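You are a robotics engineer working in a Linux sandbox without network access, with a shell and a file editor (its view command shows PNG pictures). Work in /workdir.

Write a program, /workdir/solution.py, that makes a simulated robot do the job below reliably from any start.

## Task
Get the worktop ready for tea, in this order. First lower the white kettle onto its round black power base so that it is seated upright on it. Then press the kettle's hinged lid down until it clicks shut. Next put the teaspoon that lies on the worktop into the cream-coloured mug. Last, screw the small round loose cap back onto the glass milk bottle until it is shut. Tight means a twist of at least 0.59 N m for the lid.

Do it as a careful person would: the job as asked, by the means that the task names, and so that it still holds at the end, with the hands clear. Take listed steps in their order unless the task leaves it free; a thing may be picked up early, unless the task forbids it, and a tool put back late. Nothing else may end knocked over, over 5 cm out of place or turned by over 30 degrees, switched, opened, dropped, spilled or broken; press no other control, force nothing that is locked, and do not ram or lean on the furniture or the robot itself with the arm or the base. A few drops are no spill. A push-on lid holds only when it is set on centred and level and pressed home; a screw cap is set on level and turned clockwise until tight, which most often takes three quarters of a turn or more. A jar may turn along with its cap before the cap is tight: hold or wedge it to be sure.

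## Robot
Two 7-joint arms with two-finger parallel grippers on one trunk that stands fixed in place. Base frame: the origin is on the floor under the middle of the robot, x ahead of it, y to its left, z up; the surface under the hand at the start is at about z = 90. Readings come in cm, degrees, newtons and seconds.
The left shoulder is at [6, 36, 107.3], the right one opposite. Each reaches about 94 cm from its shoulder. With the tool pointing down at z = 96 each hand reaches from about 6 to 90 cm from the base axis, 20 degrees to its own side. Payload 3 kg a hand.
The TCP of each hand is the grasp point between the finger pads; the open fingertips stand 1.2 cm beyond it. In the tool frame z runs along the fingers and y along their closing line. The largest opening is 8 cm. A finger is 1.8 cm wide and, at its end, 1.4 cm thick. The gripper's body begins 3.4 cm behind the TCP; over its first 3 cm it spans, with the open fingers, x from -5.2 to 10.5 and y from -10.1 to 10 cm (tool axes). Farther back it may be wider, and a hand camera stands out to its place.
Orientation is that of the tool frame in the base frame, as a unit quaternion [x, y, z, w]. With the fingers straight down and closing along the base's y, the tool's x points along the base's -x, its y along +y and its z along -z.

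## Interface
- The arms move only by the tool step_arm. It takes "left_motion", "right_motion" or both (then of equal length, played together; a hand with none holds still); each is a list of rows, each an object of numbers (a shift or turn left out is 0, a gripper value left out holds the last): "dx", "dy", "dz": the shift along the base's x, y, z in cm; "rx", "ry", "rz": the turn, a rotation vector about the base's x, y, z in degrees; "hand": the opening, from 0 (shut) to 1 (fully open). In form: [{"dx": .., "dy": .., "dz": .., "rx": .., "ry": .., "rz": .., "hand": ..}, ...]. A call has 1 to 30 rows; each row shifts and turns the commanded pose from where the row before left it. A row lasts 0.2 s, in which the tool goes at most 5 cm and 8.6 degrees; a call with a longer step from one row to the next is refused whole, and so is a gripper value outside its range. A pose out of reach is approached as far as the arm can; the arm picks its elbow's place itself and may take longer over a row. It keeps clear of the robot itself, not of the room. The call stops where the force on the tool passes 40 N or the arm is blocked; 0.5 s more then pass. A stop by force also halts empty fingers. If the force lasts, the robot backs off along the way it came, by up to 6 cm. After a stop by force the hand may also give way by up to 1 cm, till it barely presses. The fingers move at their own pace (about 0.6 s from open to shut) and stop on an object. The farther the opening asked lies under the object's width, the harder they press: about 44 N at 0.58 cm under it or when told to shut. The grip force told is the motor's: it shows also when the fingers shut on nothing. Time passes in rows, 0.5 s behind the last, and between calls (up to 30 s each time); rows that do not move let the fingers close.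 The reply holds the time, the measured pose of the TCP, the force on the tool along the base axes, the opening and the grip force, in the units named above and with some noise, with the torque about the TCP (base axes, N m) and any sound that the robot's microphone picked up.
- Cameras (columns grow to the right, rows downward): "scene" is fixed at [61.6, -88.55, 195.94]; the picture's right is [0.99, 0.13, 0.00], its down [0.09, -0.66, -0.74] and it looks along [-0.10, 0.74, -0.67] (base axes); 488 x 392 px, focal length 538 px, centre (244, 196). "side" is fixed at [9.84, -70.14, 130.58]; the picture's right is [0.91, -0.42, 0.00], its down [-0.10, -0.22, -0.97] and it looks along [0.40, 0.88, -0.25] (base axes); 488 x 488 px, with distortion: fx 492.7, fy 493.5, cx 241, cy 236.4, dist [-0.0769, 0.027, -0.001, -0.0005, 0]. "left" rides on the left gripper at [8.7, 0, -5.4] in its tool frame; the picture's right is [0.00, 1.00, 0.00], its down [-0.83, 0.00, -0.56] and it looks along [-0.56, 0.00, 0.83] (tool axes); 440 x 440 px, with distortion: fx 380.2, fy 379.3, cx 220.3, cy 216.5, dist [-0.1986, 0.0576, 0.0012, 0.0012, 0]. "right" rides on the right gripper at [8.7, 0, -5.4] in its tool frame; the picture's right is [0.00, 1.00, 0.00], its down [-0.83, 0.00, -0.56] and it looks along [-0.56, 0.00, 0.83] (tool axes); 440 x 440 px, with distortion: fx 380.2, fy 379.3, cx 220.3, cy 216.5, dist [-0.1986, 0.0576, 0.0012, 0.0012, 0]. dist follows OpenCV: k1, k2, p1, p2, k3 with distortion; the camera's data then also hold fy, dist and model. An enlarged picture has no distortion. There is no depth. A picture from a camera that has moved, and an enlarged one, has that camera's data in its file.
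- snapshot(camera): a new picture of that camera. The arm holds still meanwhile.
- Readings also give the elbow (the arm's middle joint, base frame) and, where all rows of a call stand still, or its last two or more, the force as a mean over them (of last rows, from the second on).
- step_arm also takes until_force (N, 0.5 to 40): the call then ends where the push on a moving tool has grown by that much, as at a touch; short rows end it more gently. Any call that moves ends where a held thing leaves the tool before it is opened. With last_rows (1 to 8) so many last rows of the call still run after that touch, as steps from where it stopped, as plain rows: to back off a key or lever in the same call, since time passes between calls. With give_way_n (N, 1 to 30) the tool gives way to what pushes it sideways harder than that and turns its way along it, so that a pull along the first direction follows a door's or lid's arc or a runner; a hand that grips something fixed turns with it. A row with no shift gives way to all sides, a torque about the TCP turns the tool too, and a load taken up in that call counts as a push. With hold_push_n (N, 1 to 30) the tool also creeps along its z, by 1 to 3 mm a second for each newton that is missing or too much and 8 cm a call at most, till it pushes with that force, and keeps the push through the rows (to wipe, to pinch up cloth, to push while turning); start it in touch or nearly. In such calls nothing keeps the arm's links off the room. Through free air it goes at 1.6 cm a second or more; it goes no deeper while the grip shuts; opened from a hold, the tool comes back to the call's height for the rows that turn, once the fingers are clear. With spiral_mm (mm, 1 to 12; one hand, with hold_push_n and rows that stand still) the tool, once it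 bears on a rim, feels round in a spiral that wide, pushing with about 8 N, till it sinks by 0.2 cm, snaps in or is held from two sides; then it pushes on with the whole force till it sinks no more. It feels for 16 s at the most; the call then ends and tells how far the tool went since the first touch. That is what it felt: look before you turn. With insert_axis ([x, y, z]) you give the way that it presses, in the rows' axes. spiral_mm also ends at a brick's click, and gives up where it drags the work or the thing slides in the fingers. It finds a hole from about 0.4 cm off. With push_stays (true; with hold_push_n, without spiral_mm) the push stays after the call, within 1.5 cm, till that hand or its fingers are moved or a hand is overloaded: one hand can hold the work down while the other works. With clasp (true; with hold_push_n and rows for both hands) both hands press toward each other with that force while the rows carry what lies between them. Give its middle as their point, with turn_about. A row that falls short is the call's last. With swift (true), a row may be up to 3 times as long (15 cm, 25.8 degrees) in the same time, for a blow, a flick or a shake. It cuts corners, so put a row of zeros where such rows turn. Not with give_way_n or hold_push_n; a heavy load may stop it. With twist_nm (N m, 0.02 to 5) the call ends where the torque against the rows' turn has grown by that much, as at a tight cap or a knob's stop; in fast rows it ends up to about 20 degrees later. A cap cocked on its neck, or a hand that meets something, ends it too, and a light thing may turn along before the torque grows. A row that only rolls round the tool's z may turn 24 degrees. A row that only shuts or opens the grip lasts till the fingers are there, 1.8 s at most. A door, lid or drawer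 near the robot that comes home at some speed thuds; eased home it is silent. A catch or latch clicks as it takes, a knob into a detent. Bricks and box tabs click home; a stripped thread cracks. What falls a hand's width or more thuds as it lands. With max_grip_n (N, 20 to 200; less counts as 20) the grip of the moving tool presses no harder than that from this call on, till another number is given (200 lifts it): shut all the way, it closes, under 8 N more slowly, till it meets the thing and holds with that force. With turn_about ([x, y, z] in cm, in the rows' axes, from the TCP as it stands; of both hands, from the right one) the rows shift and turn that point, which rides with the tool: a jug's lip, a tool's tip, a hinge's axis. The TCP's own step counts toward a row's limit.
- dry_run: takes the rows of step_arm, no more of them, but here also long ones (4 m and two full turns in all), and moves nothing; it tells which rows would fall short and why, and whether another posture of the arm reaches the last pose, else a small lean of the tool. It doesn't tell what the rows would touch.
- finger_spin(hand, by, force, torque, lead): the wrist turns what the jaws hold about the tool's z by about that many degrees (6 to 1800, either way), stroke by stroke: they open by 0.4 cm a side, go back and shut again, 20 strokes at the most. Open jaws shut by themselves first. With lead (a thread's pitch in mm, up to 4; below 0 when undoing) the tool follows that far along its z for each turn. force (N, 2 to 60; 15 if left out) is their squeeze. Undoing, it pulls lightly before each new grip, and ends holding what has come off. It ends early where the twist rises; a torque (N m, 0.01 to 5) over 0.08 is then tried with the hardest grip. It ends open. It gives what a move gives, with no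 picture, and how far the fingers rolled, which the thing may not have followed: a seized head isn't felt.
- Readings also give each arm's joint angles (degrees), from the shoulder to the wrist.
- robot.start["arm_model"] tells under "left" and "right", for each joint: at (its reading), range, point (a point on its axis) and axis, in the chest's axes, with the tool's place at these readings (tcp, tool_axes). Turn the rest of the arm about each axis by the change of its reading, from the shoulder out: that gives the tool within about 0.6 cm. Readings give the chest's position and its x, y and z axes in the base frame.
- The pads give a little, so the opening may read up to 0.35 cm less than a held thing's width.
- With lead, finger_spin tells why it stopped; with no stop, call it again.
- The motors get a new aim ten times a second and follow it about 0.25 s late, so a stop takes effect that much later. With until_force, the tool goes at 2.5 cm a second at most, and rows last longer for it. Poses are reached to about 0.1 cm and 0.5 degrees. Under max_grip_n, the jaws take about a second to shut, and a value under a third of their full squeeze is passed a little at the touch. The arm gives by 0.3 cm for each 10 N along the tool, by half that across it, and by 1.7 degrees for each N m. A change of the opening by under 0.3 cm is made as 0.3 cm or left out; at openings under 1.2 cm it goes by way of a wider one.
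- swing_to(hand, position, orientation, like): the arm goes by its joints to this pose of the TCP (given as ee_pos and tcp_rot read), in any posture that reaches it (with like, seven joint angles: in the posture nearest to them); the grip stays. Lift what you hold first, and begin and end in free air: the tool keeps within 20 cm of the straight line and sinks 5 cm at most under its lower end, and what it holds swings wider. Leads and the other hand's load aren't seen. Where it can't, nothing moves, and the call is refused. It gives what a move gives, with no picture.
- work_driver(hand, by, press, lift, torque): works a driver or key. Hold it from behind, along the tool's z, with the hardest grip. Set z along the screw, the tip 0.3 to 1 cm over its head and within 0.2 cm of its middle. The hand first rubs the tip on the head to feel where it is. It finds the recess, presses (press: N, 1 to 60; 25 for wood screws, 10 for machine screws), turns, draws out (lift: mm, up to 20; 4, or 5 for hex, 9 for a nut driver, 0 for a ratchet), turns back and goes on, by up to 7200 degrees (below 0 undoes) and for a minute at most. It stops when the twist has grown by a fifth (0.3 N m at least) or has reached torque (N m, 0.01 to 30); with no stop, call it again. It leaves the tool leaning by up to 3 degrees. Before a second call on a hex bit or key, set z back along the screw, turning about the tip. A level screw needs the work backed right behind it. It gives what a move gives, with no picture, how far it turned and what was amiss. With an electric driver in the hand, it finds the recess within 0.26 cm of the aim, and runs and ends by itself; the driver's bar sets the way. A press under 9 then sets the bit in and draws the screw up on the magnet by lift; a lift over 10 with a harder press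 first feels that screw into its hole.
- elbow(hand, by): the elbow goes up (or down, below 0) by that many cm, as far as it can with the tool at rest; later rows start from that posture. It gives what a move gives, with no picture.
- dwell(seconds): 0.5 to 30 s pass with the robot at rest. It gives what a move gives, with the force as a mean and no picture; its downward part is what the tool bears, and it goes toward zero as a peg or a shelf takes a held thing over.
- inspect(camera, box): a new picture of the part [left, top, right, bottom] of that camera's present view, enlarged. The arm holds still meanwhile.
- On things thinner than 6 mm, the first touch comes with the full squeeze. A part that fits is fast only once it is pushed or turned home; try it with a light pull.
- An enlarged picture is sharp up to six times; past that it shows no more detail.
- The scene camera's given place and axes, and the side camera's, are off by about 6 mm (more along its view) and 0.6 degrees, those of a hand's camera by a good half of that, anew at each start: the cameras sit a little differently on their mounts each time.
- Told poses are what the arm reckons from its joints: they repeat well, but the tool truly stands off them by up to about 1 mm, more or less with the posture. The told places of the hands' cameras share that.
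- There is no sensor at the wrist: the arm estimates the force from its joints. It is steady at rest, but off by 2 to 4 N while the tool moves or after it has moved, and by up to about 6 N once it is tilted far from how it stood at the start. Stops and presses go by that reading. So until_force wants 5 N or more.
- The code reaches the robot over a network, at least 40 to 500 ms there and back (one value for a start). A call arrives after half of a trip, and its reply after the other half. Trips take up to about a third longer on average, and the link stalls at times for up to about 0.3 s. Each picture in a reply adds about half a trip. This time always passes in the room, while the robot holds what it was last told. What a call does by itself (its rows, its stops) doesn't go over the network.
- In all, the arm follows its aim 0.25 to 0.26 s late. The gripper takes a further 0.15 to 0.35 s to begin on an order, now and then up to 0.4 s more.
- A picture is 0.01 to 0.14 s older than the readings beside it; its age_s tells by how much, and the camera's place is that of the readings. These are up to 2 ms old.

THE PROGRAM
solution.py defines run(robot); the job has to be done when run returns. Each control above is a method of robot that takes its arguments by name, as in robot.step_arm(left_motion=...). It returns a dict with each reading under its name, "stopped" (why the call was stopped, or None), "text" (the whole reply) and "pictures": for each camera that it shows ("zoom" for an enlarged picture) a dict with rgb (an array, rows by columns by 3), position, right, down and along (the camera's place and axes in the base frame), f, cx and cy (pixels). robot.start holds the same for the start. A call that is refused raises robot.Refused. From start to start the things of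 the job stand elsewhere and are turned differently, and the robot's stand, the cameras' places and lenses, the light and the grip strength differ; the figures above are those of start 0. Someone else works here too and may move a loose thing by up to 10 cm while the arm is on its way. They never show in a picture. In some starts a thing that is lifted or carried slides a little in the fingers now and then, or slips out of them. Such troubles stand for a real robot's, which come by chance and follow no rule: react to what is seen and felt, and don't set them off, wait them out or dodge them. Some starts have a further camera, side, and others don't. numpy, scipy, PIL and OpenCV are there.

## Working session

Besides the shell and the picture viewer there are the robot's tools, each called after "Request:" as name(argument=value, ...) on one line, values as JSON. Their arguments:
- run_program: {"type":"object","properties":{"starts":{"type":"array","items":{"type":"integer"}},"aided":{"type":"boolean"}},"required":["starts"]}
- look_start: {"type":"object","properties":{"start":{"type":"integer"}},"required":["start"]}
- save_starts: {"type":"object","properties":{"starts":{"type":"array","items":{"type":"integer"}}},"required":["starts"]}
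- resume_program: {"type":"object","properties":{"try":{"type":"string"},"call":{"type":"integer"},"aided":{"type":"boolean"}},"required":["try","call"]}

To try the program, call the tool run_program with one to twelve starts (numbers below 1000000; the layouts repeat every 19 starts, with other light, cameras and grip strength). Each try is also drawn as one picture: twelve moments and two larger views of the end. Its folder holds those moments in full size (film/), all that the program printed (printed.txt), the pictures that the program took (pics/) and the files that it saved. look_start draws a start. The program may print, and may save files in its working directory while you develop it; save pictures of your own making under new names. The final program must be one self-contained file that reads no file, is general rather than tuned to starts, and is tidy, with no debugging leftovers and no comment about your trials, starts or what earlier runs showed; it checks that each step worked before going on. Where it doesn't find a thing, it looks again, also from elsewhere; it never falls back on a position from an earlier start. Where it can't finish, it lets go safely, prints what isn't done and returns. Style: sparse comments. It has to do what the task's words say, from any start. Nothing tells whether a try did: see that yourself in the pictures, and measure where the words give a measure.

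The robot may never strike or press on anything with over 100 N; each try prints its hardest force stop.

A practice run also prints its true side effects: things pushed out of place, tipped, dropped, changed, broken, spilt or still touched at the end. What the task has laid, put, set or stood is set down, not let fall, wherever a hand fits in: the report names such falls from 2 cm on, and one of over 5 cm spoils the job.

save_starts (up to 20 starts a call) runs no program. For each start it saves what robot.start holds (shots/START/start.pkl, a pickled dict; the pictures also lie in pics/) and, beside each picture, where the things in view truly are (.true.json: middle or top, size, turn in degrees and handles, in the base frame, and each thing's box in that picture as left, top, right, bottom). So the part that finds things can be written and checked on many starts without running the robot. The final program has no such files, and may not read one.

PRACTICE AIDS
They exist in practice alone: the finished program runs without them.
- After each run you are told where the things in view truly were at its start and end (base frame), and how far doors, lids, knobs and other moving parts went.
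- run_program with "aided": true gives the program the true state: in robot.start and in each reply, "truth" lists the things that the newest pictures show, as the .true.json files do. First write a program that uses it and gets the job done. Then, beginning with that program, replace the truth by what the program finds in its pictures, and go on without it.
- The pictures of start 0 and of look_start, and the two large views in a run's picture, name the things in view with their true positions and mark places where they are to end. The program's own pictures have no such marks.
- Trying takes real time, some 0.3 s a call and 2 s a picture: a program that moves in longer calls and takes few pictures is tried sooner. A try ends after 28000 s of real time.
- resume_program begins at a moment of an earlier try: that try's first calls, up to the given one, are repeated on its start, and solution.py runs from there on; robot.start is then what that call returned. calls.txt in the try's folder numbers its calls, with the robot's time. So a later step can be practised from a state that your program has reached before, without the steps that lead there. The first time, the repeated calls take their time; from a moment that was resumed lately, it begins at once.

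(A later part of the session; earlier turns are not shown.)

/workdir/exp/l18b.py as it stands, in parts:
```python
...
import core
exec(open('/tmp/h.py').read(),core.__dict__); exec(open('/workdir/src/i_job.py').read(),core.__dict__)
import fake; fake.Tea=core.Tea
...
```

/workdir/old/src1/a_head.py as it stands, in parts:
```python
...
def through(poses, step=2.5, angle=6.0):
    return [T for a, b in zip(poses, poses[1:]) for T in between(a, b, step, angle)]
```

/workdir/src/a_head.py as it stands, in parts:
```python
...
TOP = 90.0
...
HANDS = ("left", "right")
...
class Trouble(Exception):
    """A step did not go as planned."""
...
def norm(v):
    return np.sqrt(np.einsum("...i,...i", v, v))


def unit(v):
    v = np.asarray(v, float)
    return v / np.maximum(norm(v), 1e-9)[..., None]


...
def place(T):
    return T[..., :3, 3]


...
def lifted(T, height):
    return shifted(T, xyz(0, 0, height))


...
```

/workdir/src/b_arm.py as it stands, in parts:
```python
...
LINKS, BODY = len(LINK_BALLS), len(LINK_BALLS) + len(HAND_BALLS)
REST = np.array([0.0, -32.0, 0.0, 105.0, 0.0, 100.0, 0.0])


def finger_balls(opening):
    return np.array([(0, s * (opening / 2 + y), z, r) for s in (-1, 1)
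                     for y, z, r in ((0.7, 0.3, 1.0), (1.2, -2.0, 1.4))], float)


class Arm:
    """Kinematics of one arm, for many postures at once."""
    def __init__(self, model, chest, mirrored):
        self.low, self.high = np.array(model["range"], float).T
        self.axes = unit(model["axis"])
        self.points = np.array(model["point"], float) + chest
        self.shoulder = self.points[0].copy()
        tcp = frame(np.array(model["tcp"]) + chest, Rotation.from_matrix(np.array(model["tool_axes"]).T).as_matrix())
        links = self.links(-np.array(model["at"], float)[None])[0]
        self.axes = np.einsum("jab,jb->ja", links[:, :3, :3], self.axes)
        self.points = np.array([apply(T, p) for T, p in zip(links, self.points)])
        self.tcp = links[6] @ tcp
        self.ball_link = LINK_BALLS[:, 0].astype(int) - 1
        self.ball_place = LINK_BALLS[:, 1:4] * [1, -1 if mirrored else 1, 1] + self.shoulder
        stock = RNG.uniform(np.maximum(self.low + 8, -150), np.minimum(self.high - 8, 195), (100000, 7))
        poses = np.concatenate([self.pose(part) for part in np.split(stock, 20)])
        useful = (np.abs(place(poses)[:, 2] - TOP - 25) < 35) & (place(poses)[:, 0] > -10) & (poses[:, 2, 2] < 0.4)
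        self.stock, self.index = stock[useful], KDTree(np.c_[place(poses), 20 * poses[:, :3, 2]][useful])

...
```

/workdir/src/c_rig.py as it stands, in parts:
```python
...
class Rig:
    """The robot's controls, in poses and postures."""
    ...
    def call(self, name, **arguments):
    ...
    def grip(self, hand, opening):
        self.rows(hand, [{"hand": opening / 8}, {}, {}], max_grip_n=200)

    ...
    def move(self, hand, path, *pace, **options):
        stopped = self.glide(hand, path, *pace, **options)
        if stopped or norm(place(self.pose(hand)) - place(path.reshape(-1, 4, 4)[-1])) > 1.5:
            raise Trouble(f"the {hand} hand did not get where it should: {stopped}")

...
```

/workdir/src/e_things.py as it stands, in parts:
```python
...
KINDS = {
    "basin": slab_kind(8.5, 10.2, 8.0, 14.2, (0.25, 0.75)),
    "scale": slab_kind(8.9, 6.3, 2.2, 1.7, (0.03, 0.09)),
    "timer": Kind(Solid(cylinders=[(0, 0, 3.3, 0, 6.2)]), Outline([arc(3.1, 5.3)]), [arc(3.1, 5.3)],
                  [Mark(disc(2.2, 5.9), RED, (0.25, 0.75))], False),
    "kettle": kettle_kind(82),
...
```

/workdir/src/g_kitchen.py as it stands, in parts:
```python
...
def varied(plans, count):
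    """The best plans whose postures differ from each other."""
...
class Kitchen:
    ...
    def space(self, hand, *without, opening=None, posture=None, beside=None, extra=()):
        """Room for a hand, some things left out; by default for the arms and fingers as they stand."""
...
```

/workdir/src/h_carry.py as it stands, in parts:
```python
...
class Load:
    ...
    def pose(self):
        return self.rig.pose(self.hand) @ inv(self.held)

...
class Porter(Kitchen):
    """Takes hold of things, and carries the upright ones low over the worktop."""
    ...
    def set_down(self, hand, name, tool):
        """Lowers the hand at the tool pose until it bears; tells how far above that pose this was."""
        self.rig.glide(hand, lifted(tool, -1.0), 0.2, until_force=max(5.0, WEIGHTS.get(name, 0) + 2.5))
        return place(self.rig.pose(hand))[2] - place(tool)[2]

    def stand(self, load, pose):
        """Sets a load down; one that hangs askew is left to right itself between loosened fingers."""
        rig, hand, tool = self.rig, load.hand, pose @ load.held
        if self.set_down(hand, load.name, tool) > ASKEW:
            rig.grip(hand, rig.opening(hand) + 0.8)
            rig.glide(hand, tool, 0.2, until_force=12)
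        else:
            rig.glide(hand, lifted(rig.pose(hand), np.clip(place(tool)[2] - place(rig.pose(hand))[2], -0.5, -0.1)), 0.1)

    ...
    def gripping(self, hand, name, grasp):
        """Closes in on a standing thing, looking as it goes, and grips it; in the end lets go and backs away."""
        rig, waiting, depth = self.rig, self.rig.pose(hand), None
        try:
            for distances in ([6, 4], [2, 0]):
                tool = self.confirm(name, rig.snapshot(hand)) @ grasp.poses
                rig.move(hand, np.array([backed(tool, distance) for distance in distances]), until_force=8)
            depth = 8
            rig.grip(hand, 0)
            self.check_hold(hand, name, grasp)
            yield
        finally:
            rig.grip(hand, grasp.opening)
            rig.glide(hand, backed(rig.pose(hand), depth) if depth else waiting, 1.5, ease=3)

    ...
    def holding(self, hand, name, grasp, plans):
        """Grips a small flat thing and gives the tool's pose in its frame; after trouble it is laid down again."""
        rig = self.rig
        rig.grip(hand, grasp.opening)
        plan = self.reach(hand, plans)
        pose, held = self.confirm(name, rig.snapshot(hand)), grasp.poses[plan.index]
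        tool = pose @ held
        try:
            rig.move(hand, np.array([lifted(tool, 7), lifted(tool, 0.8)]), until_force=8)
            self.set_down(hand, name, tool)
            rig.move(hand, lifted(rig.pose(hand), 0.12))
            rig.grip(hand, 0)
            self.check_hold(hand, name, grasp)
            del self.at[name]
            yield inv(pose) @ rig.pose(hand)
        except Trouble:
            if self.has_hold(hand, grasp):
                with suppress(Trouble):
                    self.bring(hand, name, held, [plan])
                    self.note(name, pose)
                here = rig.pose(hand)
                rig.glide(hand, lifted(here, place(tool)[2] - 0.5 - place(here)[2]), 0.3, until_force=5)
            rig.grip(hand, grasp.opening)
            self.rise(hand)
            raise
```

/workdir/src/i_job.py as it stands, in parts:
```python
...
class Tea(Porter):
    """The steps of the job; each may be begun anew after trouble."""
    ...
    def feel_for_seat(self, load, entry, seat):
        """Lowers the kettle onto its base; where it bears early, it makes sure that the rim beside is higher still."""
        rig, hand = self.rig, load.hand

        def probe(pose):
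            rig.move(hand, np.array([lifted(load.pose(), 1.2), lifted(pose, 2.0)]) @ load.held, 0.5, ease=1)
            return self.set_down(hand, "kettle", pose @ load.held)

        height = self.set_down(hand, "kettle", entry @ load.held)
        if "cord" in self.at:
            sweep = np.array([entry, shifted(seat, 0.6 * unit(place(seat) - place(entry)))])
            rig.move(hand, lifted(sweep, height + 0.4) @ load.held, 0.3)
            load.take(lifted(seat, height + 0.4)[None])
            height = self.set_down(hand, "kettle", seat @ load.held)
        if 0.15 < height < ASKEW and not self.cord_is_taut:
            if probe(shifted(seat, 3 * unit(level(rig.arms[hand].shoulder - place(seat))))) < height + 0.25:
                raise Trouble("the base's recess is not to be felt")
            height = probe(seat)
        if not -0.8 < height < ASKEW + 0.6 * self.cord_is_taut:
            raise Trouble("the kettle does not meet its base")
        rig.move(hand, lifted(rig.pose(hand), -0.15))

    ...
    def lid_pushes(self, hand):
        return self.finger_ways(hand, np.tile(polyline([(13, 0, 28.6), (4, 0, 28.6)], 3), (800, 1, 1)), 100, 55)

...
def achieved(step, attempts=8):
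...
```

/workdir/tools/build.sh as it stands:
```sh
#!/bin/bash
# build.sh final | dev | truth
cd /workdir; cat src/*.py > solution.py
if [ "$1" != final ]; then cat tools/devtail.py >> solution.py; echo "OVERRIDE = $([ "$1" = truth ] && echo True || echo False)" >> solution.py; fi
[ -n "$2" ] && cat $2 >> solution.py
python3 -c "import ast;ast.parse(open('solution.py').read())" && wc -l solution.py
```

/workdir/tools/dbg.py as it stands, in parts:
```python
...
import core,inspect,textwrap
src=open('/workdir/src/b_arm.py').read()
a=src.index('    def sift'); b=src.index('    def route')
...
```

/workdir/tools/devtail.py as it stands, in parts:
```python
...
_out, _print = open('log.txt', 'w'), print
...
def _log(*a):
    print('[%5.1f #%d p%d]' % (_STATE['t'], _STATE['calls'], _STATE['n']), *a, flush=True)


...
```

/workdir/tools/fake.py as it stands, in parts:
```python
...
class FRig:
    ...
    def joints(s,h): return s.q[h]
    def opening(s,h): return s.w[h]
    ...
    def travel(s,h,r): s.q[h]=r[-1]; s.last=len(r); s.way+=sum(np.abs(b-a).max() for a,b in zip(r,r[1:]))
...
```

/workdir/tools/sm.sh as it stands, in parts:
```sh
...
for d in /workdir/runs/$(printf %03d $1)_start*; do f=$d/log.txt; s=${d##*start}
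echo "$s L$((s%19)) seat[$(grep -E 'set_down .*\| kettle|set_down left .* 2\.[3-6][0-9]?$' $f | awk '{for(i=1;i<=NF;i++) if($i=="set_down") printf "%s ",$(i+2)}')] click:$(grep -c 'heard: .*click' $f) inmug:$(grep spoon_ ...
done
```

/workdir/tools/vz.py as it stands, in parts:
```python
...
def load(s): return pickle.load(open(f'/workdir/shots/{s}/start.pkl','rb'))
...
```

```bash
cd /workdir && grep -c . runs/045_start2006/calls.txt; grep -n -i "refus" runs/045_start2006/calls.txt | head; sed -n 1,3p runs/045_start2006/calls.txt | cut -c1-300; grep -B12 -A3 "swing_to was refused" runs/045_start2006/log.txt | cut -c1-170 | head -60; grep -l "swing_to was refused" runs/*/log.txt
```

```text
397
1 1.9 s dwell
2 2.0 s snapshot
3 3.2 s dwell
[123.5 #60 p13] find kettle 0.65 at [ 53.51  36.24  90.   -69.74]
[123.5 #60 p13] carry kettle left from [53.51 36.24 90.  ] yaw [-70. -85.] to [97.95 47.25 91.7 ] entry [0. 0.] lifts [1 1 1 1 1 1 1 4 4 4 4 4] open 4.6
[142.1 #64 p13] reach left n 251 score 0.5 [-24. -18.  66. 148. -84.  74.  51.] off 0.6
[143.2 #66 p14] confirm kettle 0.63 at [ 53.6   35.98  90.   -70.55]
[147.4 #69 p15] confirm kettle 0.52 at [ 53.62  36.01  90.   -70.75]
[151.9 #71 p15] grip left 2.42 43.4 [ 56.22  27.64 107.85]
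[192.7 #107 p27] set_down left -0.12 [0.4, 1.8, -5.5] [-0.62, -0.21, -0.27] 2.39
[198.5 #110 p27] legs [1.5 w2.42 s0.98 d0.0 p0.0 a0] [1.3 w2.42 s0.84 d0.0 p0.0 a0] [1.3 w2.42 s0.83 d0.0 p0.0 a1] [1.3 w2.42 s0.79 d0.1 p0.1 a1] [1.4 w2.42 s0.82 d0.2 p0
[202.7 #112 p27] reach left n 303 score 3.2 [-22.  39.  55.  55. -78.  87. -65.] off 0.4
[203.8 #114 p28] find kettle 0.77 at [ 97.73  47.06  91.7  -84.49]
[203.8 #114 p28] ===== shut_lid
[206.2 #115 p28] grip left 0.0 31.6 [ 82.31  40.12 129.97]
[206.2 #116 p28] TROUBLE swing_to was refused: it found no way there; nothing moved
shut_lid: swing_to was refused: it found no way there; nothing moved
[206.2 #116 p28] ===== shut_lid
[207.8 #117 p28] grip left 0.0 31.6 [ 82.31  40.12 129.97]
[207.8 #118 p28] TROUBLE swing_to was refused: it found no way there; nothing moved
shut_lid: swing_to was refused: it found no way there; nothing moved
[207.8 #118 p28] ===== shut_lid
[209.4 #119 p28] grip left 0.0 31.4 [ 82.31  40.12 129.97]
[209.4 #120 p28] TROUBLE swing_to was refused: it found no way there; nothing moved
shut_lid: swing_to was refused: it found no way there; nothing moved
[209.4 #120 p28] ===== shut_lid
[211.1 #121 p28] grip left 0.0 31.1 [ 82.31  40.12 129.97]
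[211.1 #122 p28] TROUBLE swing_to was refused: it found no way there; nothing moved
shut_lid: swing_to was refused: it found no way there; nothing moved
[211.1 #122 p28] ===== shut_lid
[212.7 #123 p28] grip left 0.0 31.3 [ 82.31  40.12 129.97]
[216.2 #125 p28] reach left n 65 score 3.6 [  0.  57.   5.  37. -46.  28.  -0.] off 0.7
runs/035_start13/log.txt
runs/045_start2006/log.txt
```

```bash
cd /workdir && ls extra; cat extra/room_only.py; cat > extra/refuse.py <<'EOF'


def run(robot):
    rig = Rig.__new__(Rig)
    rig.robot, rig.read, rig.arms = robot, dict(robot.start), {}
    import pickle
    d = pickle.load(open('/workdir/shots/11/start.pkl', 'rb')) if 0 else None
    _print(list(robot.start))
    for h in HANDS:
        rig.arms[h] = Arm(rig.read["arm_model"][h], np.array(rig.read["chest position"]), h == "left")
    k = Tea.__new__(Tea); k.rig = rig; k.kinds = dict(KINDS); k.sights = {}; k.waited = {}; k.stowed = set()
    m = _json.load(open('/workdir/runs/045_start2006/meta.json'))[27]
    k.room = np.array(m['room']); k.at = {n: np.array(v) for n, v in m['at'].items()}
    arm = rig.arms['left']; q0 = rig.joints('left'); _print(q0, arm.low, arm.high)
    for it in range(6):
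        paths, plans = k.lid_pushes('left')
        for p in varied(plans, 2):
            route = k.space('left').route(p.posture, 2.5)
            try:
                rig.travel('left', route); _print('ok', np.round(route[1:]).tolist())
            except Trouble as e:
                _print('REFUSED', np.round(route[1:]).tolist(), rig.joints('left'), str(e)[:200])
            if np.abs(rig.joints('left') - q0).max() > 3:
                try:
                    rig.travel('left', k.space('left').route(q0, 2.5))
                except Trouble as e:
                    _print('back refused')
EOF
tools/build.sh dev extra/refuse.py
```

```text
base.py
grasp.py
kettle_only.py
oncord.py
probe.py
room_only.py


def _run(robot):
    tea = Tea(Rig(robot))
    _print('room', place(tea.room), yaw_of(tea.room), tea.rig.joints('left'))
2170 solution.py
```

```bash
cd /workdir && python3 - <<'EOF'
import json,pickle,numpy as np
m=json.load(open('runs/045_start2006/meta.json'))[27]
s=open('extra/refuse.py').read()
s=s.replace("m = _json.load(open('/workdir/runs/045_start2006/meta.json'))[27]","m = "+repr(dict(room=m['room'],at=m['at'])))
s=s.replace("    import pickle\n    d = pickle.load(open('/workdir/shots/11/start.pkl', 'rb')) if 0 else None\n","")
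d=pickle.load(open('shots/11/start.pkl','rb'))
s=s.replace('rig.read["arm_model"][h]','rig.read.get("arm_model", '+repr(d['arm_model'])+')[h]')
open('extra/refuse.py','w').write(s)
EOF
tools/build.sh dev extra/refuse.py
```

```text
2168 solution.py
```

Request:
resume_program(try="045_start2006", call=115)

```text
start 2006: the program ran to its end; ended at 289 s after 50 calls; force stops 0; side effects: none; picture: runs/046_start2006/film.png
truly, at the start (base frame, cm): kettle middle [52.1, 36.8, 99.8], turned 112.0 degrees; kettle base top [98.2, 47.1, 91.7], turned -145.0 degrees; kettle lid middle [51.2, 38.8, 115.6], turned to 81.8 degrees (shut 0.0, open 82.0); teaspoon middle [50.1, -10.4, 90.7], turned -97.0 degrees; mug middle [62.1, 10.0, 94.7], turned -74.0 degrees; glass milk bottle middle [82.2, -8.8, 99.4], turned -117.0 degrees
truly, at the end (base frame, cm): kettle middle [98.3, 43.9, 101.4], turned -83.0 degrees; kettle base top [98.2, 47.1, 91.7], turned -145.0 degrees; kettle lid middle [98.6, 41.7, 117.2], turned to 82.0 degrees (shut 0.0, open 82.0); teaspoon middle [50.1, -10.4, 90.7], turned -97.0 degrees; mug middle [62.1, 10.0, 94.7], turned -74.0 degrees; glass milk bottle middle [82.2, -8.8, 99.4], turned -117.0 degrees; tea box middle [105.0, 32.0, 154.9], turned -87.0 degrees; glass storage jar middle [105.0, 46.0, 159.2], turned -90.0 degrees; kettle switch middle [89.0, 40.4, 93.8], turned to 0.0 degrees (shut 0.0, open 14.0); dial middle [74.0, 48.0, 94.8], turned to 0.0 degrees (shut 0.0, open 355.0); kitchen timer middle [74.0, 48.0, 91.7], turned -75.0 degrees; kettle base plug middle [113.8, 21.0, 107.0], turned -90.0 degrees; kettle base middle [98.2, 47.1, 91.1], turned -125.0 degrees; lid middle [105.0, 46.0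, 167.7], turned -90.0 degrees; crockery cupboard light button middle [88.4, -3.0, 140.6], slid to -0.0 (shut 0.0, open 0.2)
truly, parts that move: kettle lid turns from 0 (shut) to 82 (open) degrees: 81.8 at the start, 81.8 to 82 on the way, 82 at the end; crockery cupboard light button slides from 0 (shut) to 2 (open) mm: -0 at the start, -0 to -0 on the way, -0 at the end; kitchen scale tare button slides from 0 (shut) to 2 (open) mm: -0 at the start, -0 to -0 on the way, -0 at the end; dial turns from 0 (shut) to 355 (open) degrees: 0 at the start, 0 to 0 on the way, 0 at the end; kettle switch turns from 0 (shut) to 14 (open) degrees: 0 at the start, 0 to 0 on the way, 0 at the end
['stopped', 'text', 't', 'left_ee_pos', 'left_tcp_rot', 'left_force', 'left_mean force', 'left_wrist_torque', 'left_gripper_width', 'left_finger_force', 'left_joint angles', 'left_elbow', 'right_ee_pos', 'right_tcp_rot', 'right_force', 'right_mean force', 'right_wrist_torque', 'right_gripper_width', 'right_finger_force', 'right_joint angles', 'right_elbow', "left joints allow a turn about the tool's z of", 'chest position', 'chest axes', 'head pan, tilt', 'pictures', 'arm_model']
[-22.8  38.5  55.2  54.8 -77.9  87.6 -64.9] [-164.  -99. -164.    6. -164.  -33. -209.] [164.  99. 164. 174. 164. 179. 119.]
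ok [[-17.0, 48.0, 50.0, 46.0, -88.0, 70.0, -108.0], [-10.0, 61.0, 44.0, 35.0, -102.0, 45.0, -167.0], [-9.0, 63.0, 43.0, 33.0, -103.0, 42.0, -175.0]]
ok [[-11.0, 63.0, 44.0, 35.0, -103.0, 41.0, 51.0]]
ok [[-16.0, 51.0, 47.0, 45.0, -88.0, 58.0, -97.0], [-13.0, 62.0, 45.0, 36.0, -97.0, 37.0, -116.0]]
REFUSED [[-11.0, 64.0, 43.0, 31.0, -64.0, 35.0, -42.0]] [  7.7  56.9 -14.9  38.2  -0.9  25.  -58.1] the left arm left its way: None
ok [[-9.0, 44.0, 29.0, 45.0, -64.0, 64.0, -40.0], [-3.0, 50.0, 16.0, 39.0, -56.0, 49.0, -27.0], [2.0, 59.0, 2.0, 33.0, -47.0, 31.0, -13.0]]
ok [[-10.0, 47.0, 27.0, 51.0, -51.0, 48.0, -34.0], [-2.0, 52.0, 6.0, 46.0, -30.0, 20.0, -11.0], [-1.0, 54.0, 2.0, 45.0, -26.0, 14.0, -6.0]]
REFUSED [[-12.0, 63.0, 46.0, 33.0, -87.0, 37.0, -122.0]] [   2.8   56.3   -2.4   38.2  -40.5   25.9 -127.2] the left arm left its way: None
ok [[-13.0, 41.0, 25.0, 45.0, -50.0, 52.0, -43.0], [-3.0, 49.0, 5.0, 43.0, -37.0, 30.0, -33.0], [3.0, 55.0, -5.0, 43.0, -30.0, 19.0, -27.0]]
REFUSED [[-11.0, 64.0, 48.0, 35.0, -110.0, 43.0, -12.0]] [-22.2  37.6  52.9  55.1 -75.9  86.6 -65.2] swing_to was refused: it found no way there; nothing moved
REFUSED [[-11.0, 64.0, 47.0, 31.0, -81.0, 38.0, 19.0]] [-22.2  37.6  52.9  55.1 -75.9  86.6 -65.2] swing_to was refused: it found no way there; nothing moved
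ok [[-9.0, 46.0, 23.0, 46.0, -50.0, 50.0, -32.0], [0.0, 54.0, 3.0, 40.0, -31.0, 25.0, -9.0], [0.0, 56.0, 2.0, 40.0, -30.0, 23.0, -8.0]]
ok [[-10.0, 64.0, 46.0, 33.0, -100.0, 42.0, 60.0]]
```

```bash
cd /workdir && for f in runs/0{2,3,4}*/log.txt; do if grep -q "== put_spoon" $f; then n=$((n+1)); t=$(awk '/===== put_spoon/{p=1} /===== cap_bottle/{p=0} p&&/TROUBLE/' $f | sed 's/.*TROUBLE//' | cut -c1-70 | tr '\n' '|'); [ -n "$t" ] && echo "$f $t" | cut -c1-260; fi; done; echo total $n; for f in runs/0{3,4}*/log.txt; do grep -E "set_down left .* 2\.[3-6][0-9]?( \||$)" $f | awk -v f=$f '{for(i=1;i<=NF;i++) if($i=="set_down") s=s" "$(i+2)} END{if(NR>2) print f, s}'; done | cut -c1-120
```

```text
runs/025_start0/log.txt  the mug is no longer where it was| the mug is no longer where it was|
runs/025_start4/log.txt  the spoon does not come free| the right arm left its way: stopped (right hand): the held thing left| the spoon is not in the mug| the mug is no longer where it was| the spoon is not in the mug| the spoon is not in the mug| the spoon is
runs/025_start7/log.txt  the mug is no longer where it was| the mug is no longer where it was| the mug is no longer where it was| the mug is no longer where it was| the mug is no longer where it was| the mug is no longer where it was| the mug is no longer wher
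runs/026_start14/log.txt  the right hand does not hold the spoon|
runs/026_start15/log.txt  the spoon is no longer where it was|
runs/026_start16/log.txt  the spoon does not come free| the left arm left its way: stopped (left hand): the held thing left t| the spoon is no longer where it was| the spoon is not in the mug| the spoon is no longer where it was| the spoon is not in the mug| t
runs/026_start17/log.txt  the spoon does not sit well in the fingers| the spoon is not in the mug|
runs/040_start63/log.txt  the right hand does not hold the spoon|
runs/040_start64/log.txt  there is no free way for the right arm|
runs/040_start66/log.txt  the spoon does not come free|
runs/045_start2000/log.txt  the left arm left its way: stopped (left hand): the held thing left t| the left hand does not hold the spoon| the left hand does not hold the spoon| the left hand does not hold the spoon| the spoon is not in the mug| the spoon is no
total 39
runs/035_start13/log.txt  0.01 0.49 0.21 0.03
runs/035_start18/log.txt  1.20 -0.06 0.70 0.77 0.03 0.57 0.60 -0.03 0.90 0.47 0.64 0.52 -0.07 0.46 0.54 0.30 0.58 0.61 -
runs/035_start8/log.txt  0.49 0.99 0.42
runs/036_start18/log.txt  0.32 0.78 0.36 -0.13
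runs/039_start18/log.txt  0.55 0.62 0.64 -0.00 0.58 0.55 0.68
runs/039_start37/log.txt  0.67 0.21 0.57 0.27
runs/045_start2003/log.txt  0.29 0.52 -0.03 0.17 0.61 0.13
```

```bash
cd /workdir && cp -r src old/src_045 && python3 - <<'EOF'
import re
def sub(f,a,b):
    s=open(f).read(); assert s.count(a)==1,(f,a,s.count(a)); open(f,'w').write(s.replace(a,b))
sub('src/b_arm.py','''for s in (-1, 1)
                     for y, z, r in''','''for s in (-1, 0, 1)
                     for y, z, r in''')
sub('src/b_arm.py','''def finger_balls(opening):
''','''def finger_balls(opening):
    """The fingers, and the room that they close through."""
''')
sub('src/b_arm.py','''        self.axes = unit(model["axis"])
''','''        self.low[3] = STRAIGHTEST_ELBOW
        self.axes = unit(model["axis"])
''')
sub('src/b_arm.py','''REST = np.array([0.0, -32.0, 0.0, 105.0, 0.0, 100.0, 0.0])
''','''REST = np.array([0.0, -32.0, 0.0, 105.0, 0.0, 100.0, 0.0])
STRAIGHTEST_ELBOW = 35.0  # nearer to full stretch, a tool pose no longer settles the posture
''')
sub('src/i_job.py','< height + 0.25:','< height + 0.18:')
sub('src/h_carry.py','''    def stand(self, load, pose):''','''    def touch_down(self, hand, name, tool):
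        """Leaves the open fingers' tips just over what a flat thing lies on."""
        self.set_down(hand, name, tool)
        self.rig.move(hand, lifted(self.rig.pose(hand), 0.12))

    def stand(self, load, pose):''')
sub('src/h_carry.py','''            self.set_down(hand, name, tool)
            rig.move(hand, lifted(rig.pose(hand), 0.12))
''','''            self.touch_down(hand, name, tool)
''')
sub('src/h_carry.py','''            depth = 8
''','''            depth = 8
            if place(tool)[2] < TOP + 3:
                self.touch_down(hand, name, tool)
''')
EOF
cat > extra/spoon_drop.py <<'EOF'


_DROPS = {'left': 4}
_bring = Porter.bring


def _dropping(self, hand, name, held, plans):
    if name != 'spoon' or _DROPS['left'] <= 0 or _DROPS.get('now'):
        return _bring(self, hand, name, held, plans)
    rig, travel = self.rig, Rig.travel

    def part(rig, hand, route):
        q = np.vstack([np.linspace(a, b, int(np.abs(b - a).max()) + 2) for a, b in zip(route, route[1:])])
        end = q[int(np.random.uniform(0.1, 0.9) * len(q))]
        done = [r for r in route if np.argmin(norm(q - r)) < np.argmin(norm(q - end))]
        travel(rig, hand, done + [end])
        _log('DROP from', place(rig.pose(hand) @ inv(held)), 'width', rig.opening(hand))
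        rig.grip(hand, 3.0)
        rig.call('dwell', seconds=1.0)
        _DROPS['left'] -= 1
        raise Trouble('dropped on purpose')
    Rig.travel = part
    try:
        return _bring(self, hand, name, held, plans)
    finally:
        Rig.travel = travel


Porter.bring = _dropping


def _run(robot):
    np.random.seed(int(1000 * abs(robot.start['left_ee_pos'][0] + robot.start['right_joint angles'][2])) % 99991)
    tea = Tea(Rig(robot))
    _print('result', achieved(tea.put_spoon, 10), _DROPS)
EOF
tools/build.sh dev extra/spoon_drop.py; OMP_NUM_THREADS=1 python3 tools/plan.py $(seq 0 18) > exp/p4.txt; cut -d'|' -f2- exp/p4.txt | sed -E 's/lift \[[^]]*\]//g; s/ +/ /g' | cut -c1-230
```

```text
2187 solution.py
Still running in the background as job /tmp/bash_jobs.1000/cca108894dce (pid 12376).
```

```bash
cd /workdir && sed -E 's/ket\(.*room\([^)]*\)//; s/lift \[[^]]*\]//g; s/ +/ /g' exp/p4.txt | cut -c1-230
```

```text
0 | seat 0 turn 59 4.0 0.7 seat 210 0.9 38s | reseat 146 lid 404 220 | spoon right 5.5 way 65/3 8s | cap left [12. 15. 9. 12. 9. 8. 12. 10.] ('left', 366, '') sweep 260 way 86/4 34s
1 | seat 0 turn 32 4.0 -0.1 seat 88 1.5 40s | reseat 203 lid 257 179 | spoon right 5.6 way 75/3 6s | cap right [ 9. 5. 10. 9. 10. 6. 11. 8.] ('left', 385, '') sweep 260 way 36/4 29s
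2 | seat 0 turn 571 4.0 0.9 seat 297 1.4 42s | reseat 177 lid 554 430 | spoon right 3.8 way 69/4 7s | cap right [ 8. 7. 12. 9. 11. 11. 11. 5.] ('right', 139, '') sweep 260 way 42/3 28s
3 | seat 0 turn 124 4.0 2.7 seat 235 1.8 42s | reseat 731 lid 218 217 | spoon right 5.3 way 41/3 6s | cap left [13. 15. 13. 14. 9. 12. 12. 8.] ('left', 394, '') sweep 310 way 104/3 30s
4 | seat 105 -0.9 7s | reseat 449 lid 343 315 | spoon right 4.3 way 112/5 6s | cap left [ 1. 10. 9. 7. 8. 4. 11. 3.] ('right', 211, '') sweep 310 way 40/2 31s
5 | seat 0 turn 70 4.0 -3.3 seat 127 1.6 24s | reseat 290 lid 563 668 | spoon left 5.5 way 76/3 6s | cap right [12. 13. 13. 8. 10. 11. 11. 11.] ('left', 477, '') sweep 260 way 74/4 26s
6 | seat 0 turn 711 4.0 2.6 seat 82 0.9 37s | reseat 471 lid 277 188 | spoon right 5.5 way 70/4 7s | cap right [12. 13. 13. 15. 11. 10. 10. 10.] ('left', 383, '') sweep 260 way 55/2 34s
7 | seat 303 1.8 10s | reseat 635 lid 136 25 | SHIFT right 658 3.6 spoon right 5.5 way 80/3 11s | cap left [15. 15. 15. 13. 14. 13. 15. 13.] None sweep 310 way 118/4 17s
8 | seat 0 turn 47 4.0 1.6 seat 131 0.8 34s | reseat 395 lid 355 228 | spoon left 5.4 way 58/3 7s | cap left [14. 12. 11. 14. 10. 11. 11. 12.] ('right', 344, '') sweep 260 way 88/3 29s
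9 | seat 313 1.3 10s | reseat 434 lid 215 37 | spoon right 4.7 way 84/5 8s | cap right [13. 11. 9. 9. 10. 13. 9. 7.] ('left', 207, '') sweep 260 way 38/4 33s
10 | seat 500 1.5 12s | reseat 514 lid 276 34 | spoon left 5.4 way 99/3 7s | cap left [16. 14. 8. 12. 7. 12. 11. -5.] ('right', 539, '') sweep 160 way 42/4 34s
11 | seat 0 turn 56 4.0 -0.6 seat 118 -1.8 33s | reseat 253 lid 86 85 | spoon right 5.6 way 68/4 6s | cap left [13. 13. 13. 15. 15. 9. 7. 15.] ('right', 209, '') sweep 260 way 73/3 28s
12 | seat 0 turn 155 4.0 2.7 seat 186 1.5 41s | reseat 145 lid 195 109 | spoon right 3.6 way 59/3 6s | cap right [14. 14. 14. 9. 13. 13. 10. 13.] ('left', 549, '') sweep 260 way 43/2 29s
13 | seat 176 1.9 9s | reseat 362 lid 67 175 | spoon right 5.3 way 61/4 4s | cap left [14. 13. 12. 9. 13. 11. 12. 13.] ('right', 232, '') sweep 160 way 17/3 29s
14 | seat 0 turn 119 4.0 2.9 seat 447 1.8 27s | reseat 940 lid 284 134 | SHIFT right 372 1.6 spoon right 5.5 way 71/3 9s | cap left [10. 12. 8. 11. 10. 9. 11. 9.] ('right', 215, '') sweep 260 way 96/4 30s
15 | seat 288 2.1 9s | reseat 258 lid 811 514 | spoon left 2.7 way 58/3 3s | cap right [14. 14. 14. 14. 13. 14. 13. 13.] ('left', 597, '') sweep 260 way 53/3 32s
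16 | seat 139 0.1 6s | reseat 714 lid 351 287 | spoon left 2.8 way 77/3 8s | cap left [13. 12. 5. 10. 7. 11.] ('left', 386, '') sweep 260 way 72/2 26s
17 | seat 382 1.6 9s | reseat 106 lid 482 356 | spoon left 5.5 way 77/4 8s | cap right [10. 9. 10. 11. 7. 9. 10. 7.] ('right', 123, '') sweep 260 way 21/3 24s
18 | seat 107 -6.1 9s | reseat 441 lid 260 249 | spoon left 4.7 way 69/3 4s | cap left [20. 18. 20. 19. 19. 15. 16. 16.] None sweep 260 way 87/3 22s
```

Request:
run_program(starts=[100,101,102,103,104,105,106,107], aided=true)

```text
start 100: the program ran to its end; ended at 254 s after 138 calls; force stops 0; side effects: none; picture: runs/047_start100/film.png
truly, at the start (base frame, cm): kettle middle [13.4, 77.2, 99.8], turned 130.0 degrees; kettle base top [57.1, 98.2, 91.7], turned 28.0 degrees; kettle lid middle [12.0, 78.9, 115.6], turned to 81.8 degrees (shut 0.0, open 82.0); teaspoon middle [56.7, 21.1, 90.7], turned 107.0 degrees; mug middle [41.2, 43.1, 94.7], turned 157.0 degrees; glass milk bottle middle [60.6, 58.9, 99.4], turned 63.0 degrees; kitchen scale tare button middle [47.7, 61.1, 91.9], slid to -0.0 (shut 0.0, open 0.2)
truly, at the end (base frame, cm): kettle middle [13.4, 77.2, 99.8], turned 130.0 degrees; kettle base top [57.1, 98.2, 91.7], turned 28.0 degrees; kettle lid middle [12.0, 78.9, 115.6], turned to 81.8 degrees (shut 0.0, open 82.0); teaspoon middle [42.6, 41.2, 96.6], turned 111.0 degrees; mug middle [41.2, 43.1, 94.7], turned 157.0 degrees; glass milk bottle middle [60.6, 58.9, 99.4], turned 63.0 degrees; lid middle [58.0, 33.9, 90.6], turned -45.0 degrees; kitchen scale tare button middle [47.7, 61.1, 91.9], slid to -0.0 (shut 0.0, open 0.2); kitchen scale middle [49.9, 71.1, 90.9], turned -45.0 degrees
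truly, parts that move: kettle lid turns from 0 (shut) to 82 (open) degrees: 81.8 at the start, 81.8 to 81.8 on the way, 81.8 at the end; kitchen scale tare button slides from 0 (shut) to 2 (open) mm: -0 at the start, -0 to -0 on the way, -0 at the end; dial turns from 0 (shut) to 355 (open) degrees: 0 at the start, 0 to 0 on the way, 0 at the end; kettle switch turns from 0 (shut) to 14 (open) degrees: 0 at the start, 0 to 0 on the way, 0 at the end; top drawer slides from 0 (shut) to 475 (open) mm: 0 at the start, 0 to 0 on the way, 0 at the end; dishwasher power button slides from 0 (shut) to 2 (open) mm: -0 at the start, -0 to -0 on the way, -0 at the end; second drawer slides from 0 (shut) to 475 (open) mm: 0 at the start, 0 to 0 on the way, 0 at the end; dishwasher program dial turns from 0 (shut) to 240 (open) degrees: 0 at the start, 0 to 0 on the way, 0 at the end
put_spoon: dropped on purpose
put_spoon: dropped on purpose
result True {'left': 2}

start 101: the program ran to its end; ended at 729 s after 342 calls; force stops 0; side effects: none; picture: runs/047_start101/film.png
truly, at the start (base frame, cm): kettle middle [48.7, 37.1, 99.8], turned -27.0 degrees; kettle base top [94.9, 40.0, 91.7], turned -73.0 degrees; kettle lid middle [50.6, 36.1, 115.6], turned to 81.8 degrees (shut 0.0, open 82.0); teaspoon middle [43.7, -10.0, 90.7], turned -157.0 degrees; mug middle [55.7, 9.0, 94.7], turned -5.0 degrees; glass milk bottle middle [68.3, -1.9, 99.4], turned -151.0 degrees; kettle switch middle [46.4, 27.4, 92.2], turned to 0.0 degrees (shut 0.0, open 14.0); lid middle [55.0, -17.0, 90.6], turned -90.0 degrees; dial middle [69.0, 48.0, 94.8], turned to 0.0 degrees (shut 0.0, open 355.0)
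truly, at the end (base frame, cm): kettle middle [48.7, 37.1, 99.8], turned -27.0 degrees; kettle base top [94.9, 40.0, 91.7], turned -73.0 degrees; kettle lid middle [50.6, 36.1, 115.6], turned to 81.8 degrees (shut 0.0, open 82.0); teaspoon middle [66.7, -16.0, 90.8], turned 153.0 degrees; mug middle [55.7, 9.0, 94.7], turned -5.0 degrees; glass milk bottle middle [68.3, -1.9, 99.4], turned -151.0 degrees
truly, parts that move: kettle lid turns from 0 (shut) to 82 (open) degrees: 81.8 at the start, 81.8 to 81.8 on the way, 81.8 at the end; kettle switch turns from 0 (shut) to 14 (open) degrees: 0 at the start, 0 to 0 on the way, 0 at the end; dial turns from 0 (shut) to 355 (open) degrees: 0 at the start, 0 to 0 on the way, 0 at the end; kitchen scale tare button slides from 0 (shut) to 2 (open) mm: -0 at the start, -0 to -0 on the way, -0 at the end; top drawer slides from 0 (shut) to 475 (open) mm: 0 at the start, 0 to 0 on the way, 0 at the end; left crockery cupboard door turns from 0 (shut) to 108 (open) degrees: 0 at the start, 0 to 0 on the way, 0 at the end
put_spoon: the right hand does not hold the spoon
put_spoon: dropped on purpose
put_spoon: there is no way to take the spoon
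put_spoon: there is no way to take the spoon
put_spoon: there is no way to take the spoon
put_spoon: there is no way to take the spoon
put_spoon: there is no way to take the spoon
put_spoon: there is no way to take the spoon
put_spoon: there is no way to take the spoon
put_spoon: there is no way to take the spoon
result False {'left': 3}

start 102: the program ran to its end; ended at 1142 s after 613 calls; force stops 0; side effects: none; picture: runs/047_start102/film.png
truly, at the start (base frame, cm): kettle middle [50.7, 22.4, 99.8], turned -176.0 degrees; kettle base top [98.9, 45.3, 91.7], turned -55.0 degrees; kettle lid middle [48.5, 22.1, 115.6], turned to 81.8 degrees (shut 0.0, open 82.0); teaspoon middle [61.8, -24.2, 90.7], turned -166.0 degrees; mug middle [49.9, -2.9, 94.7], turned -38.0 degrees; glass milk bottle middle [74.6, -8.1, 99.4], turned 72.0 degrees
truly, at the end (base frame, cm): kettle middle [50.7, 22.4, 99.8], turned -176.0 degrees; kettle base top [98.9, 45.3, 91.7], turned -55.0 degrees; kettle lid middle [48.5, 22.1, 115.6], turned to 81.8 degrees (shut 0.0, open 82.0); teaspoon middle [40.7, -15.4, 88.3], turned 14.0 degrees; mug middle [49.9, -2.9, 94.7], turned -38.0 degrees; glass milk bottle middle [74.6, -8.1, 99.4], turned 72.0 degrees; lid middle [60.0, -17.0, 90.6], turned -90.0 degrees; kitchen scale tare button middle [71.9, 9.5, 91.9], slid to -0.0 (shut 0.0, open 0.2); kitchen scale middle [80.5, 15.0, 90.9], turned -90.0 degrees
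truly, parts that move: kettle lid turns from 0 (shut) to 82 (open) degrees: 81.8 at the start, 81.8 to 81.8 on the way, 81.8 at the end; kitchen scale tare button slides from 0 (shut) to 2 (open) mm: -0 at the start, -0 to -0 on the way, -0 at the end; top drawer slides from 0 (shut) to 475 (open) mm: 0 at the start, 0 to 0 on the way, 0 at the end; second drawer slides from 0 (shut) to 475 (open) mm: 0 at the start, 0 to 0 on the way, 0 at the end; third drawer slides from 0 (shut) to 475 (open) mm: 0 at the start, 0 to 0 on the way, 0 at the end; kettle switch turns from 0 (shut) to 14 (open) degrees: 0 at the start, 0 to 0 on the way, 0 at the end; dial turns from 0 (shut) to 355 (open) degrees: 0 at the start, 0 to 0 on the way, 0 at the end; left crockery cupboard door turns from 0 (shut) to 108 (open) degrees: 0 at the start, 0 to 0 on the way, 0 at the end
put_spoon: dropped on purpose
put_spoon: the spoon is not in the mug
put_spoon: the spoon is not in the mug
put_spoon: the spoon is not in the mug
put_spoon: the spoon is not in the mug
put_spoon: the spoon is not in the mug
put_spoon: the spoon is not in the mug
put_spoon: the spoon is not in the mug
put_spoon: the spoon is not in the mug
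put_spoon: the spoon is not in the mug
result False {'left': 3}

start 103: the program ran to its end; ended at 1125 s after 555 calls; force stops 0; side effects: none; picture: runs/047_start103/film.png
truly, at the start (base frame, cm): kettle middle [46.3, 38.0, 99.8], turned 117.0 degrees; kettle base top [96.7, 46.1, 92.0], turned -110.0 degrees; kettle lid middle [45.3, 39.9, 115.6], turned to 81.8 degrees (shut 0.0, open 82.0); teaspoon middle [49.3, -23.0, 90.7], turned -1.0 degrees; mug middle [42.9, 8.8, 94.7], turned 23.0 degrees; glass milk bottle middle [72.5, -3.9, 99.4], turned -94.0 degrees; lid middle [55.0, -12.0, 90.6], turned -90.0 degrees
truly, at the end (base frame, cm): kettle middle [46.3, 38.0, 99.8], turned 117.0 degrees; kettle base top [96.7, 46.1, 92.0], turned -110.0 degrees; kettle lid middle [45.3, 39.9, 115.6], turned to 81.8 degrees (shut 0.0, open 82.0); teaspoon middle [13.6, -14.5, 5.4], turned 51.0 degrees; mug middle [42.9, 8.8, 94.7], turned 23.0 degrees; glass milk bottle middle [72.5, -3.9, 99.4], turned -94.0 degrees; lid middle [55.0, -12.0, 90.6], turned -90.0 degrees; kitchen scale tare button middle [66.9, 14.5, 91.9], slid to -0.0 (shut 0.0, open 0.2); kitchen scale middle [75.5, 20.0, 90.9], turned -90.0 degrees
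truly, parts that move: kettle lid turns from 0 (shut) to 82 (open) degrees: 81.8 at the start, 81.8 to 81.8 on the way, 81.8 at the end; kitchen scale tare button slides from 0 (shut) to 2 (open) mm: -0 at the start, -0 to -0 on the way, -0 at the end; top drawer slides from 0 (shut) to 475 (open) mm: 0 at the start, 0 to 0 on the way, 0 at the end; second drawer slides from 0 (shut) to 475 (open) mm: 0 at the start, 0 to 0 on the way, 0 at the end; dial turns from 0 (shut) to 355 (open) degrees: 0 at the start, 0 to 0 on the way, 0 at the end; kettle switch turns from 0 (shut) to 14 (open) degrees: 0 at the start, 0 to 0 on the way, 0 at the end; pan cupboard door turns from 0 (shut) to 108 (open) degrees: 0 at the start, 0 to 0 on the way, 0 at the end; left crockery cupboard door turns from 0 (shut) to 108 (open) degrees: 0 at the start, 0 to 0 on the way, 0 at the end
put_spoon: the left hand does not hold the spoon
put_spoon: dropped on purpose
put_spoon: the spoon is not in the mug
put_spoon: the right hand does not hold the spoon
put_spoon: the spoon is not in the mug
put_spoon: the spoon is not in the mug
put_spoon: the spoon is not to be found
put_spoon: the spoon is not in the mug
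put_spoon: the spoon is not in the mug
put_spoon: the spoon is not in the mug
result False {'left': 3}

start 104: the program ran to its end; ended at 927 s after 382 calls; force stops 0; side effects: cream mug was pushed out of place; teaspoon was dropped, not set down; picture: runs/047_start104/film.png
truly, at the start (base frame, cm): kettle middle [45.2, 48.3, 99.8], turned -91.0 degrees; kettle base top [98.3, 44.5, 91.7], turned -139.0 degrees; kettle lid middle [45.2, 46.1, 115.6], turned to 81.8 degrees (shut 0.0, open 82.0); teaspoon middle [43.4, 5.7, 90.7], turned -68.0 degrees; mug middle [55.7, 10.2, 94.7], turned 50.0 degrees; glass milk bottle middle [67.4, -1.3, 99.4], turned -1.0 degrees
truly, at the end (base frame, cm): kettle middle [45.2, 48.3, 99.8], turned -91.0 degrees; kettle base top [98.3, 44.5, 91.7], turned -139.0 degrees; kettle lid middle [45.2, 46.1, 115.6], turned to 81.8 degrees (shut 0.0, open 82.0); teaspoon middle [65.8, -10.7, 90.7], turned 116.0 degrees; mug middle [59.4, 6.1, 94.7], turned 106.0 degrees; glass milk bottle middle [67.4, -1.3, 99.4], turned -1.0 degrees
truly, parts that move: kettle lid turns from 0 (shut) to 82 (open) degrees: 81.8 at the start, 81.8 to 81.8 on the way, 81.8 at the end; kitchen scale tare button slides from 0 (shut) to 2 (open) mm: -0 at the start, -0 to -0 on the way, -0 at the end; top drawer slides from 0 (shut) to 475 (open) mm: 0 at the start, 0 to 0 on the way, 0 at the end; kettle switch turns from 0 (shut) to 14 (open) degrees: 0 at the start, 0 to 0 on the way, 0 at the end; dial turns from 0 (shut) to 355 (open) degrees: 0 at the start, 0 to 0 on the way, 0 at the end; second drawer slides from 0 (shut) to 475 (open) mm: 0 at the start, 0 to 0 on the way, 0 at the end; third drawer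 slides from 0 (shut) to 475 (open) mm: 0 at the start, 0 to 0 on the way, 0 at the end
put_spoon: dropped on purpose
put_spoon: there is no way to take the spoon
put_spoon: there is no way to take the spoon
put_spoon: there is no way to take the spoon
put_spoon: dropped on purpose
put_spoon: dropped on purpose
put_spoon: there is no way to take the spoon
put_spoon: there is no way to take the spoon
put_spoon: there is no way to take the spoon
put_spoon: there is no way to take the spoon
result False {'left': 1}

start 105: the program ran to its end; ended at 776 s after 344 calls; force stops 0; side effects: none; picture: runs/047_start105/film.png
truly, at the start (base frame, cm): kettle middle [48.3, 42.0, 99.8], turned -165.0 degrees; kettle base top [98.4, 28.9, 92.1], turned -109.0 degrees; kettle lid middle [46.2, 41.3, 115.6], turned to 81.8 degrees (shut 0.0, open 82.0); teaspoon middle [41.2, -16.8, 90.7], turned 80.0 degrees; mug middle [54.9, 6.9, 94.7], turned -16.0 degrees; glass milk bottle middle [53.4, -7.8, 99.4], turned -179.0 degrees
truly, at the end (base frame, cm): kettle middle [48.3, 42.0, 99.8], turned -165.0 degrees; kettle base top [98.4, 28.9, 92.1], turned -109.0 degrees; kettle lid middle [46.2, 41.3, 115.6], turned to 81.8 degrees (shut 0.0, open 82.0); teaspoon middle [48.7, -3.7, 90.7], turned 84.0 degrees; mug middle [54.9, 6.9, 94.7], turned -16.0 degrees; glass milk bottle middle [53.4, -7.8, 99.4], turned -179.0 degrees
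truly, parts that move: kettle lid turns from 0 (shut) to 82 (open) degrees: 81.8 at the start, 81.8 to 81.8 on the way, 81.8 at the end; kitchen scale tare button slides from 0 (shut) to 2 (open) mm: -0 at the start, -0 to -0 on the way, -0 at the end; top drawer slides from 0 (shut) to 475 (open) mm: 0 at the start, 0 to 0 on the way, 0 at the end; second drawer slides from 0 (shut) to 475 (open) mm: 0 at the start, 0 to 0 on the way, 0 at the end; dial turns from 0 (shut) to 355 (open) degrees: 0 at the start, 0 to 0 on the way, 0 at the end; left crockery cupboard door turns from 0 (shut) to 108 (open) degrees: 0 at the start, 0 to 0 on the way, 0 at the end
put_spoon: dropped on purpose
put_spoon: dropped on purpose
put_spoon: dropped on purpose
put_spoon: there is no way to take the spoon
put_spoon: there is no way to take the spoon
put_spoon: there is no way to take the spoon
put_spoon: there is no way to take the spoon
put_spoon: there is no way to take the spoon
put_spoon: there is no way to take the spoon
put_spoon: there is no way to take the spoon
result False {'left': 1}

start 106: the program ran to its end; ended at 609 s after 299 calls; force stops 0; side effects: teaspoon was dropped, not set down; picture: runs/047_start106/film.png
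truly, at the start (base frame, cm): kettle middle [52.1, 36.8, 99.8], turned 112.0 degrees; kettle base top [98.2, 47.1, 91.7], turned -145.0 degrees; kettle lid middle [51.2, 38.8, 115.6], turned to 81.8 degrees (shut 0.0, open 82.0); teaspoon middle [50.1, -10.4, 90.7], turned -97.0 degrees; mug middle [62.1, 10.0, 94.7], turned -74.0 degrees; glass milk bottle middle [82.2, -8.8, 99.4], turned -117.0 degrees
truly, at the end (base frame, cm): kettle middle [52.1, 36.8, 99.8], turned 112.0 degrees; kettle base top [98.2, 47.1, 91.7], turned -145.0 degrees; kettle lid middle [51.2, 38.8, 115.6], turned to 81.8 degrees (shut 0.0, open 82.0); teaspoon middle [56.9, 22.0, 90.8], turned -29.0 degrees; mug middle [62.1, 10.0, 94.7], turned -74.0 degrees; glass milk bottle middle [82.2, -8.8, 99.4], turned -117.0 degrees
truly, parts that move: kettle lid turns from 0 (shut) to 82 (open) degrees: 81.8 at the start, 81.8 to 81.8 on the way, 81.8 at the end; kitchen scale tare button slides from 0 (shut) to 2 (open) mm: -0 at the start, -0 to -0 on the way, -0 at the end; kettle switch turns from 0 (shut) to 14 (open) degrees: 0 at the start, 0 to 0 on the way, 0 at the end; top drawer slides from 0 (shut) to 475 (open) mm: 0 at the start, 0 to 0 on the way, 0 at the end; dial turns from 0 (shut) to 355 (open) degrees: 0 at the start, 0 to 0 on the way, 0 at the end; left crockery cupboard door turns from 0 (shut) to 108 (open) degrees: 0 at the start, 0 to 0 on the way, 0 at the end; pan cupboard door turns from 0 (shut) to 108 (open) degrees: 0 at the start, 0 to 0 on the way, 0 at the end
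put_spoon: dropped on purpose
put_spoon: there is no way to take the spoon
put_spoon: there is no way to take the spoon
put_spoon: there is no way to take the spoon
put_spoon: there is no way to take the spoon
put_spoon: there is no way to take the spoon
put_spoon: there is no way to take the spoon
put_spoon: dropped on purpose
put_spoon: there is no way to take the spoon
put_spoon: there is no way to take the spoon
result False {'left': 2}

start 107: the program ran to its end; ended at 1254 s after 627 calls; force stops 0; side effects: none; picture: runs/047_start107/film.png
truly, at the start (base frame, cm): kettle middle [56.4, 31.7, 99.8], turned 76.0 degrees; kettle base top [95.8, 41.3, 91.7], turned -33.0 degrees; kettle lid middle [56.9, 33.9, 115.6], turned to 81.8 degrees (shut 0.0, open 82.0); teaspoon middle [55.2, -5.8, 90.7], turned -173.0 degrees; mug middle [70.1, 5.6, 94.7], turned 175.0 degrees; glass milk bottle middle [78.9, -4.8, 99.4], turned 162.0 degrees; crockery cupboard light button middle [88.4, 2.0, 140.6], slid to -0.0 (shut 0.0, open 0.2)
truly, at the end (base frame, cm): kettle middle [56.4, 31.7, 99.8], turned 76.0 degrees; kettle base top [95.8, 41.3, 91.7], turned -33.0 degrees; kettle lid middle [56.9, 33.9, 115.6], turned to 81.8 degrees (shut 0.0, open 82.0); teaspoon middle [71.7, 10.6, 91.6], turned -151.0 degrees; mug middle [70.3, 4.7, 94.7], turned -172.0 degrees; glass milk bottle middle [79.0, -4.8, 99.4], turned 161.0 degrees; crockery cupboard light button middle [88.4, 2.0, 140.6], slid to -0.0 (shut 0.0, open 0.2); kitchen scale tare button middle [71.9, 14.5, 91.9], slid to -0.0 (shut 0.0, open 0.2); lid middle [60.0, -12.0, 90.6], turned -90.0 degrees; kitchen scale middle [80.5, 20.0, 90.9], turned -90.0 degrees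; mug middle [98.0, -7.0, 94.7], turned -120.0 degrees; kettle switch middle [66.4, 31.8, 92.2], turned to 0.0 degrees (shut 0.0, open 14.0)
truly, parts that move: kettle lid turns from 0 (shut) to 82 (open) degrees: 81.8 at the start, 81.8 to 81.8 on the way, 81.8 at the end; crockery cupboard light button slides from 0 (shut) to 2 (open) mm: -0 at the start, -0 to -0 on the way, -0 at the end; kettle switch turns from 0 (shut) to 14 (open) degrees: 0 at the start, 0 to 0 on the way, 0 at the end; dial turns from 0 (shut) to 355 (open) degrees: 0 at the start, 0 to 0 on the way, 0 at the end; kitchen scale tare button slides from 0 (shut) to 2 (open) mm: -0 at the start, -0 to -0 on the way, -0 at the end; top drawer slides from 0 (shut) to 475 (open) mm: 0 at the start, 0 to 0 on the way, 0 at the end; left crockery cupboard door turns from 0 (shut) to 108 (open) degrees: 0 at the start, 0 to 0 on the way, 0 at the end; second drawer slides from 0 (shut) to 475 (open) mm: 0 at the start, 0 to 0 on the way, 0 at the end
put_spoon: dropped on purpose
put_spoon: the left arm left its way: stopped (left hand): the held thing left the tool; the command
put_spoon: dropped on purpose
put_spoon: dropped on purpose
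put_spoon: the spoon is not in the mug
put_spoon: the spoon is not in the mug
put_spoon: the spoon is not in the mug
put_spoon: the spoon is not in the mug
put_spoon: the spoon is not in the mug
put_spoon: the spoon is not in the mug
result False {'left': 1}
```

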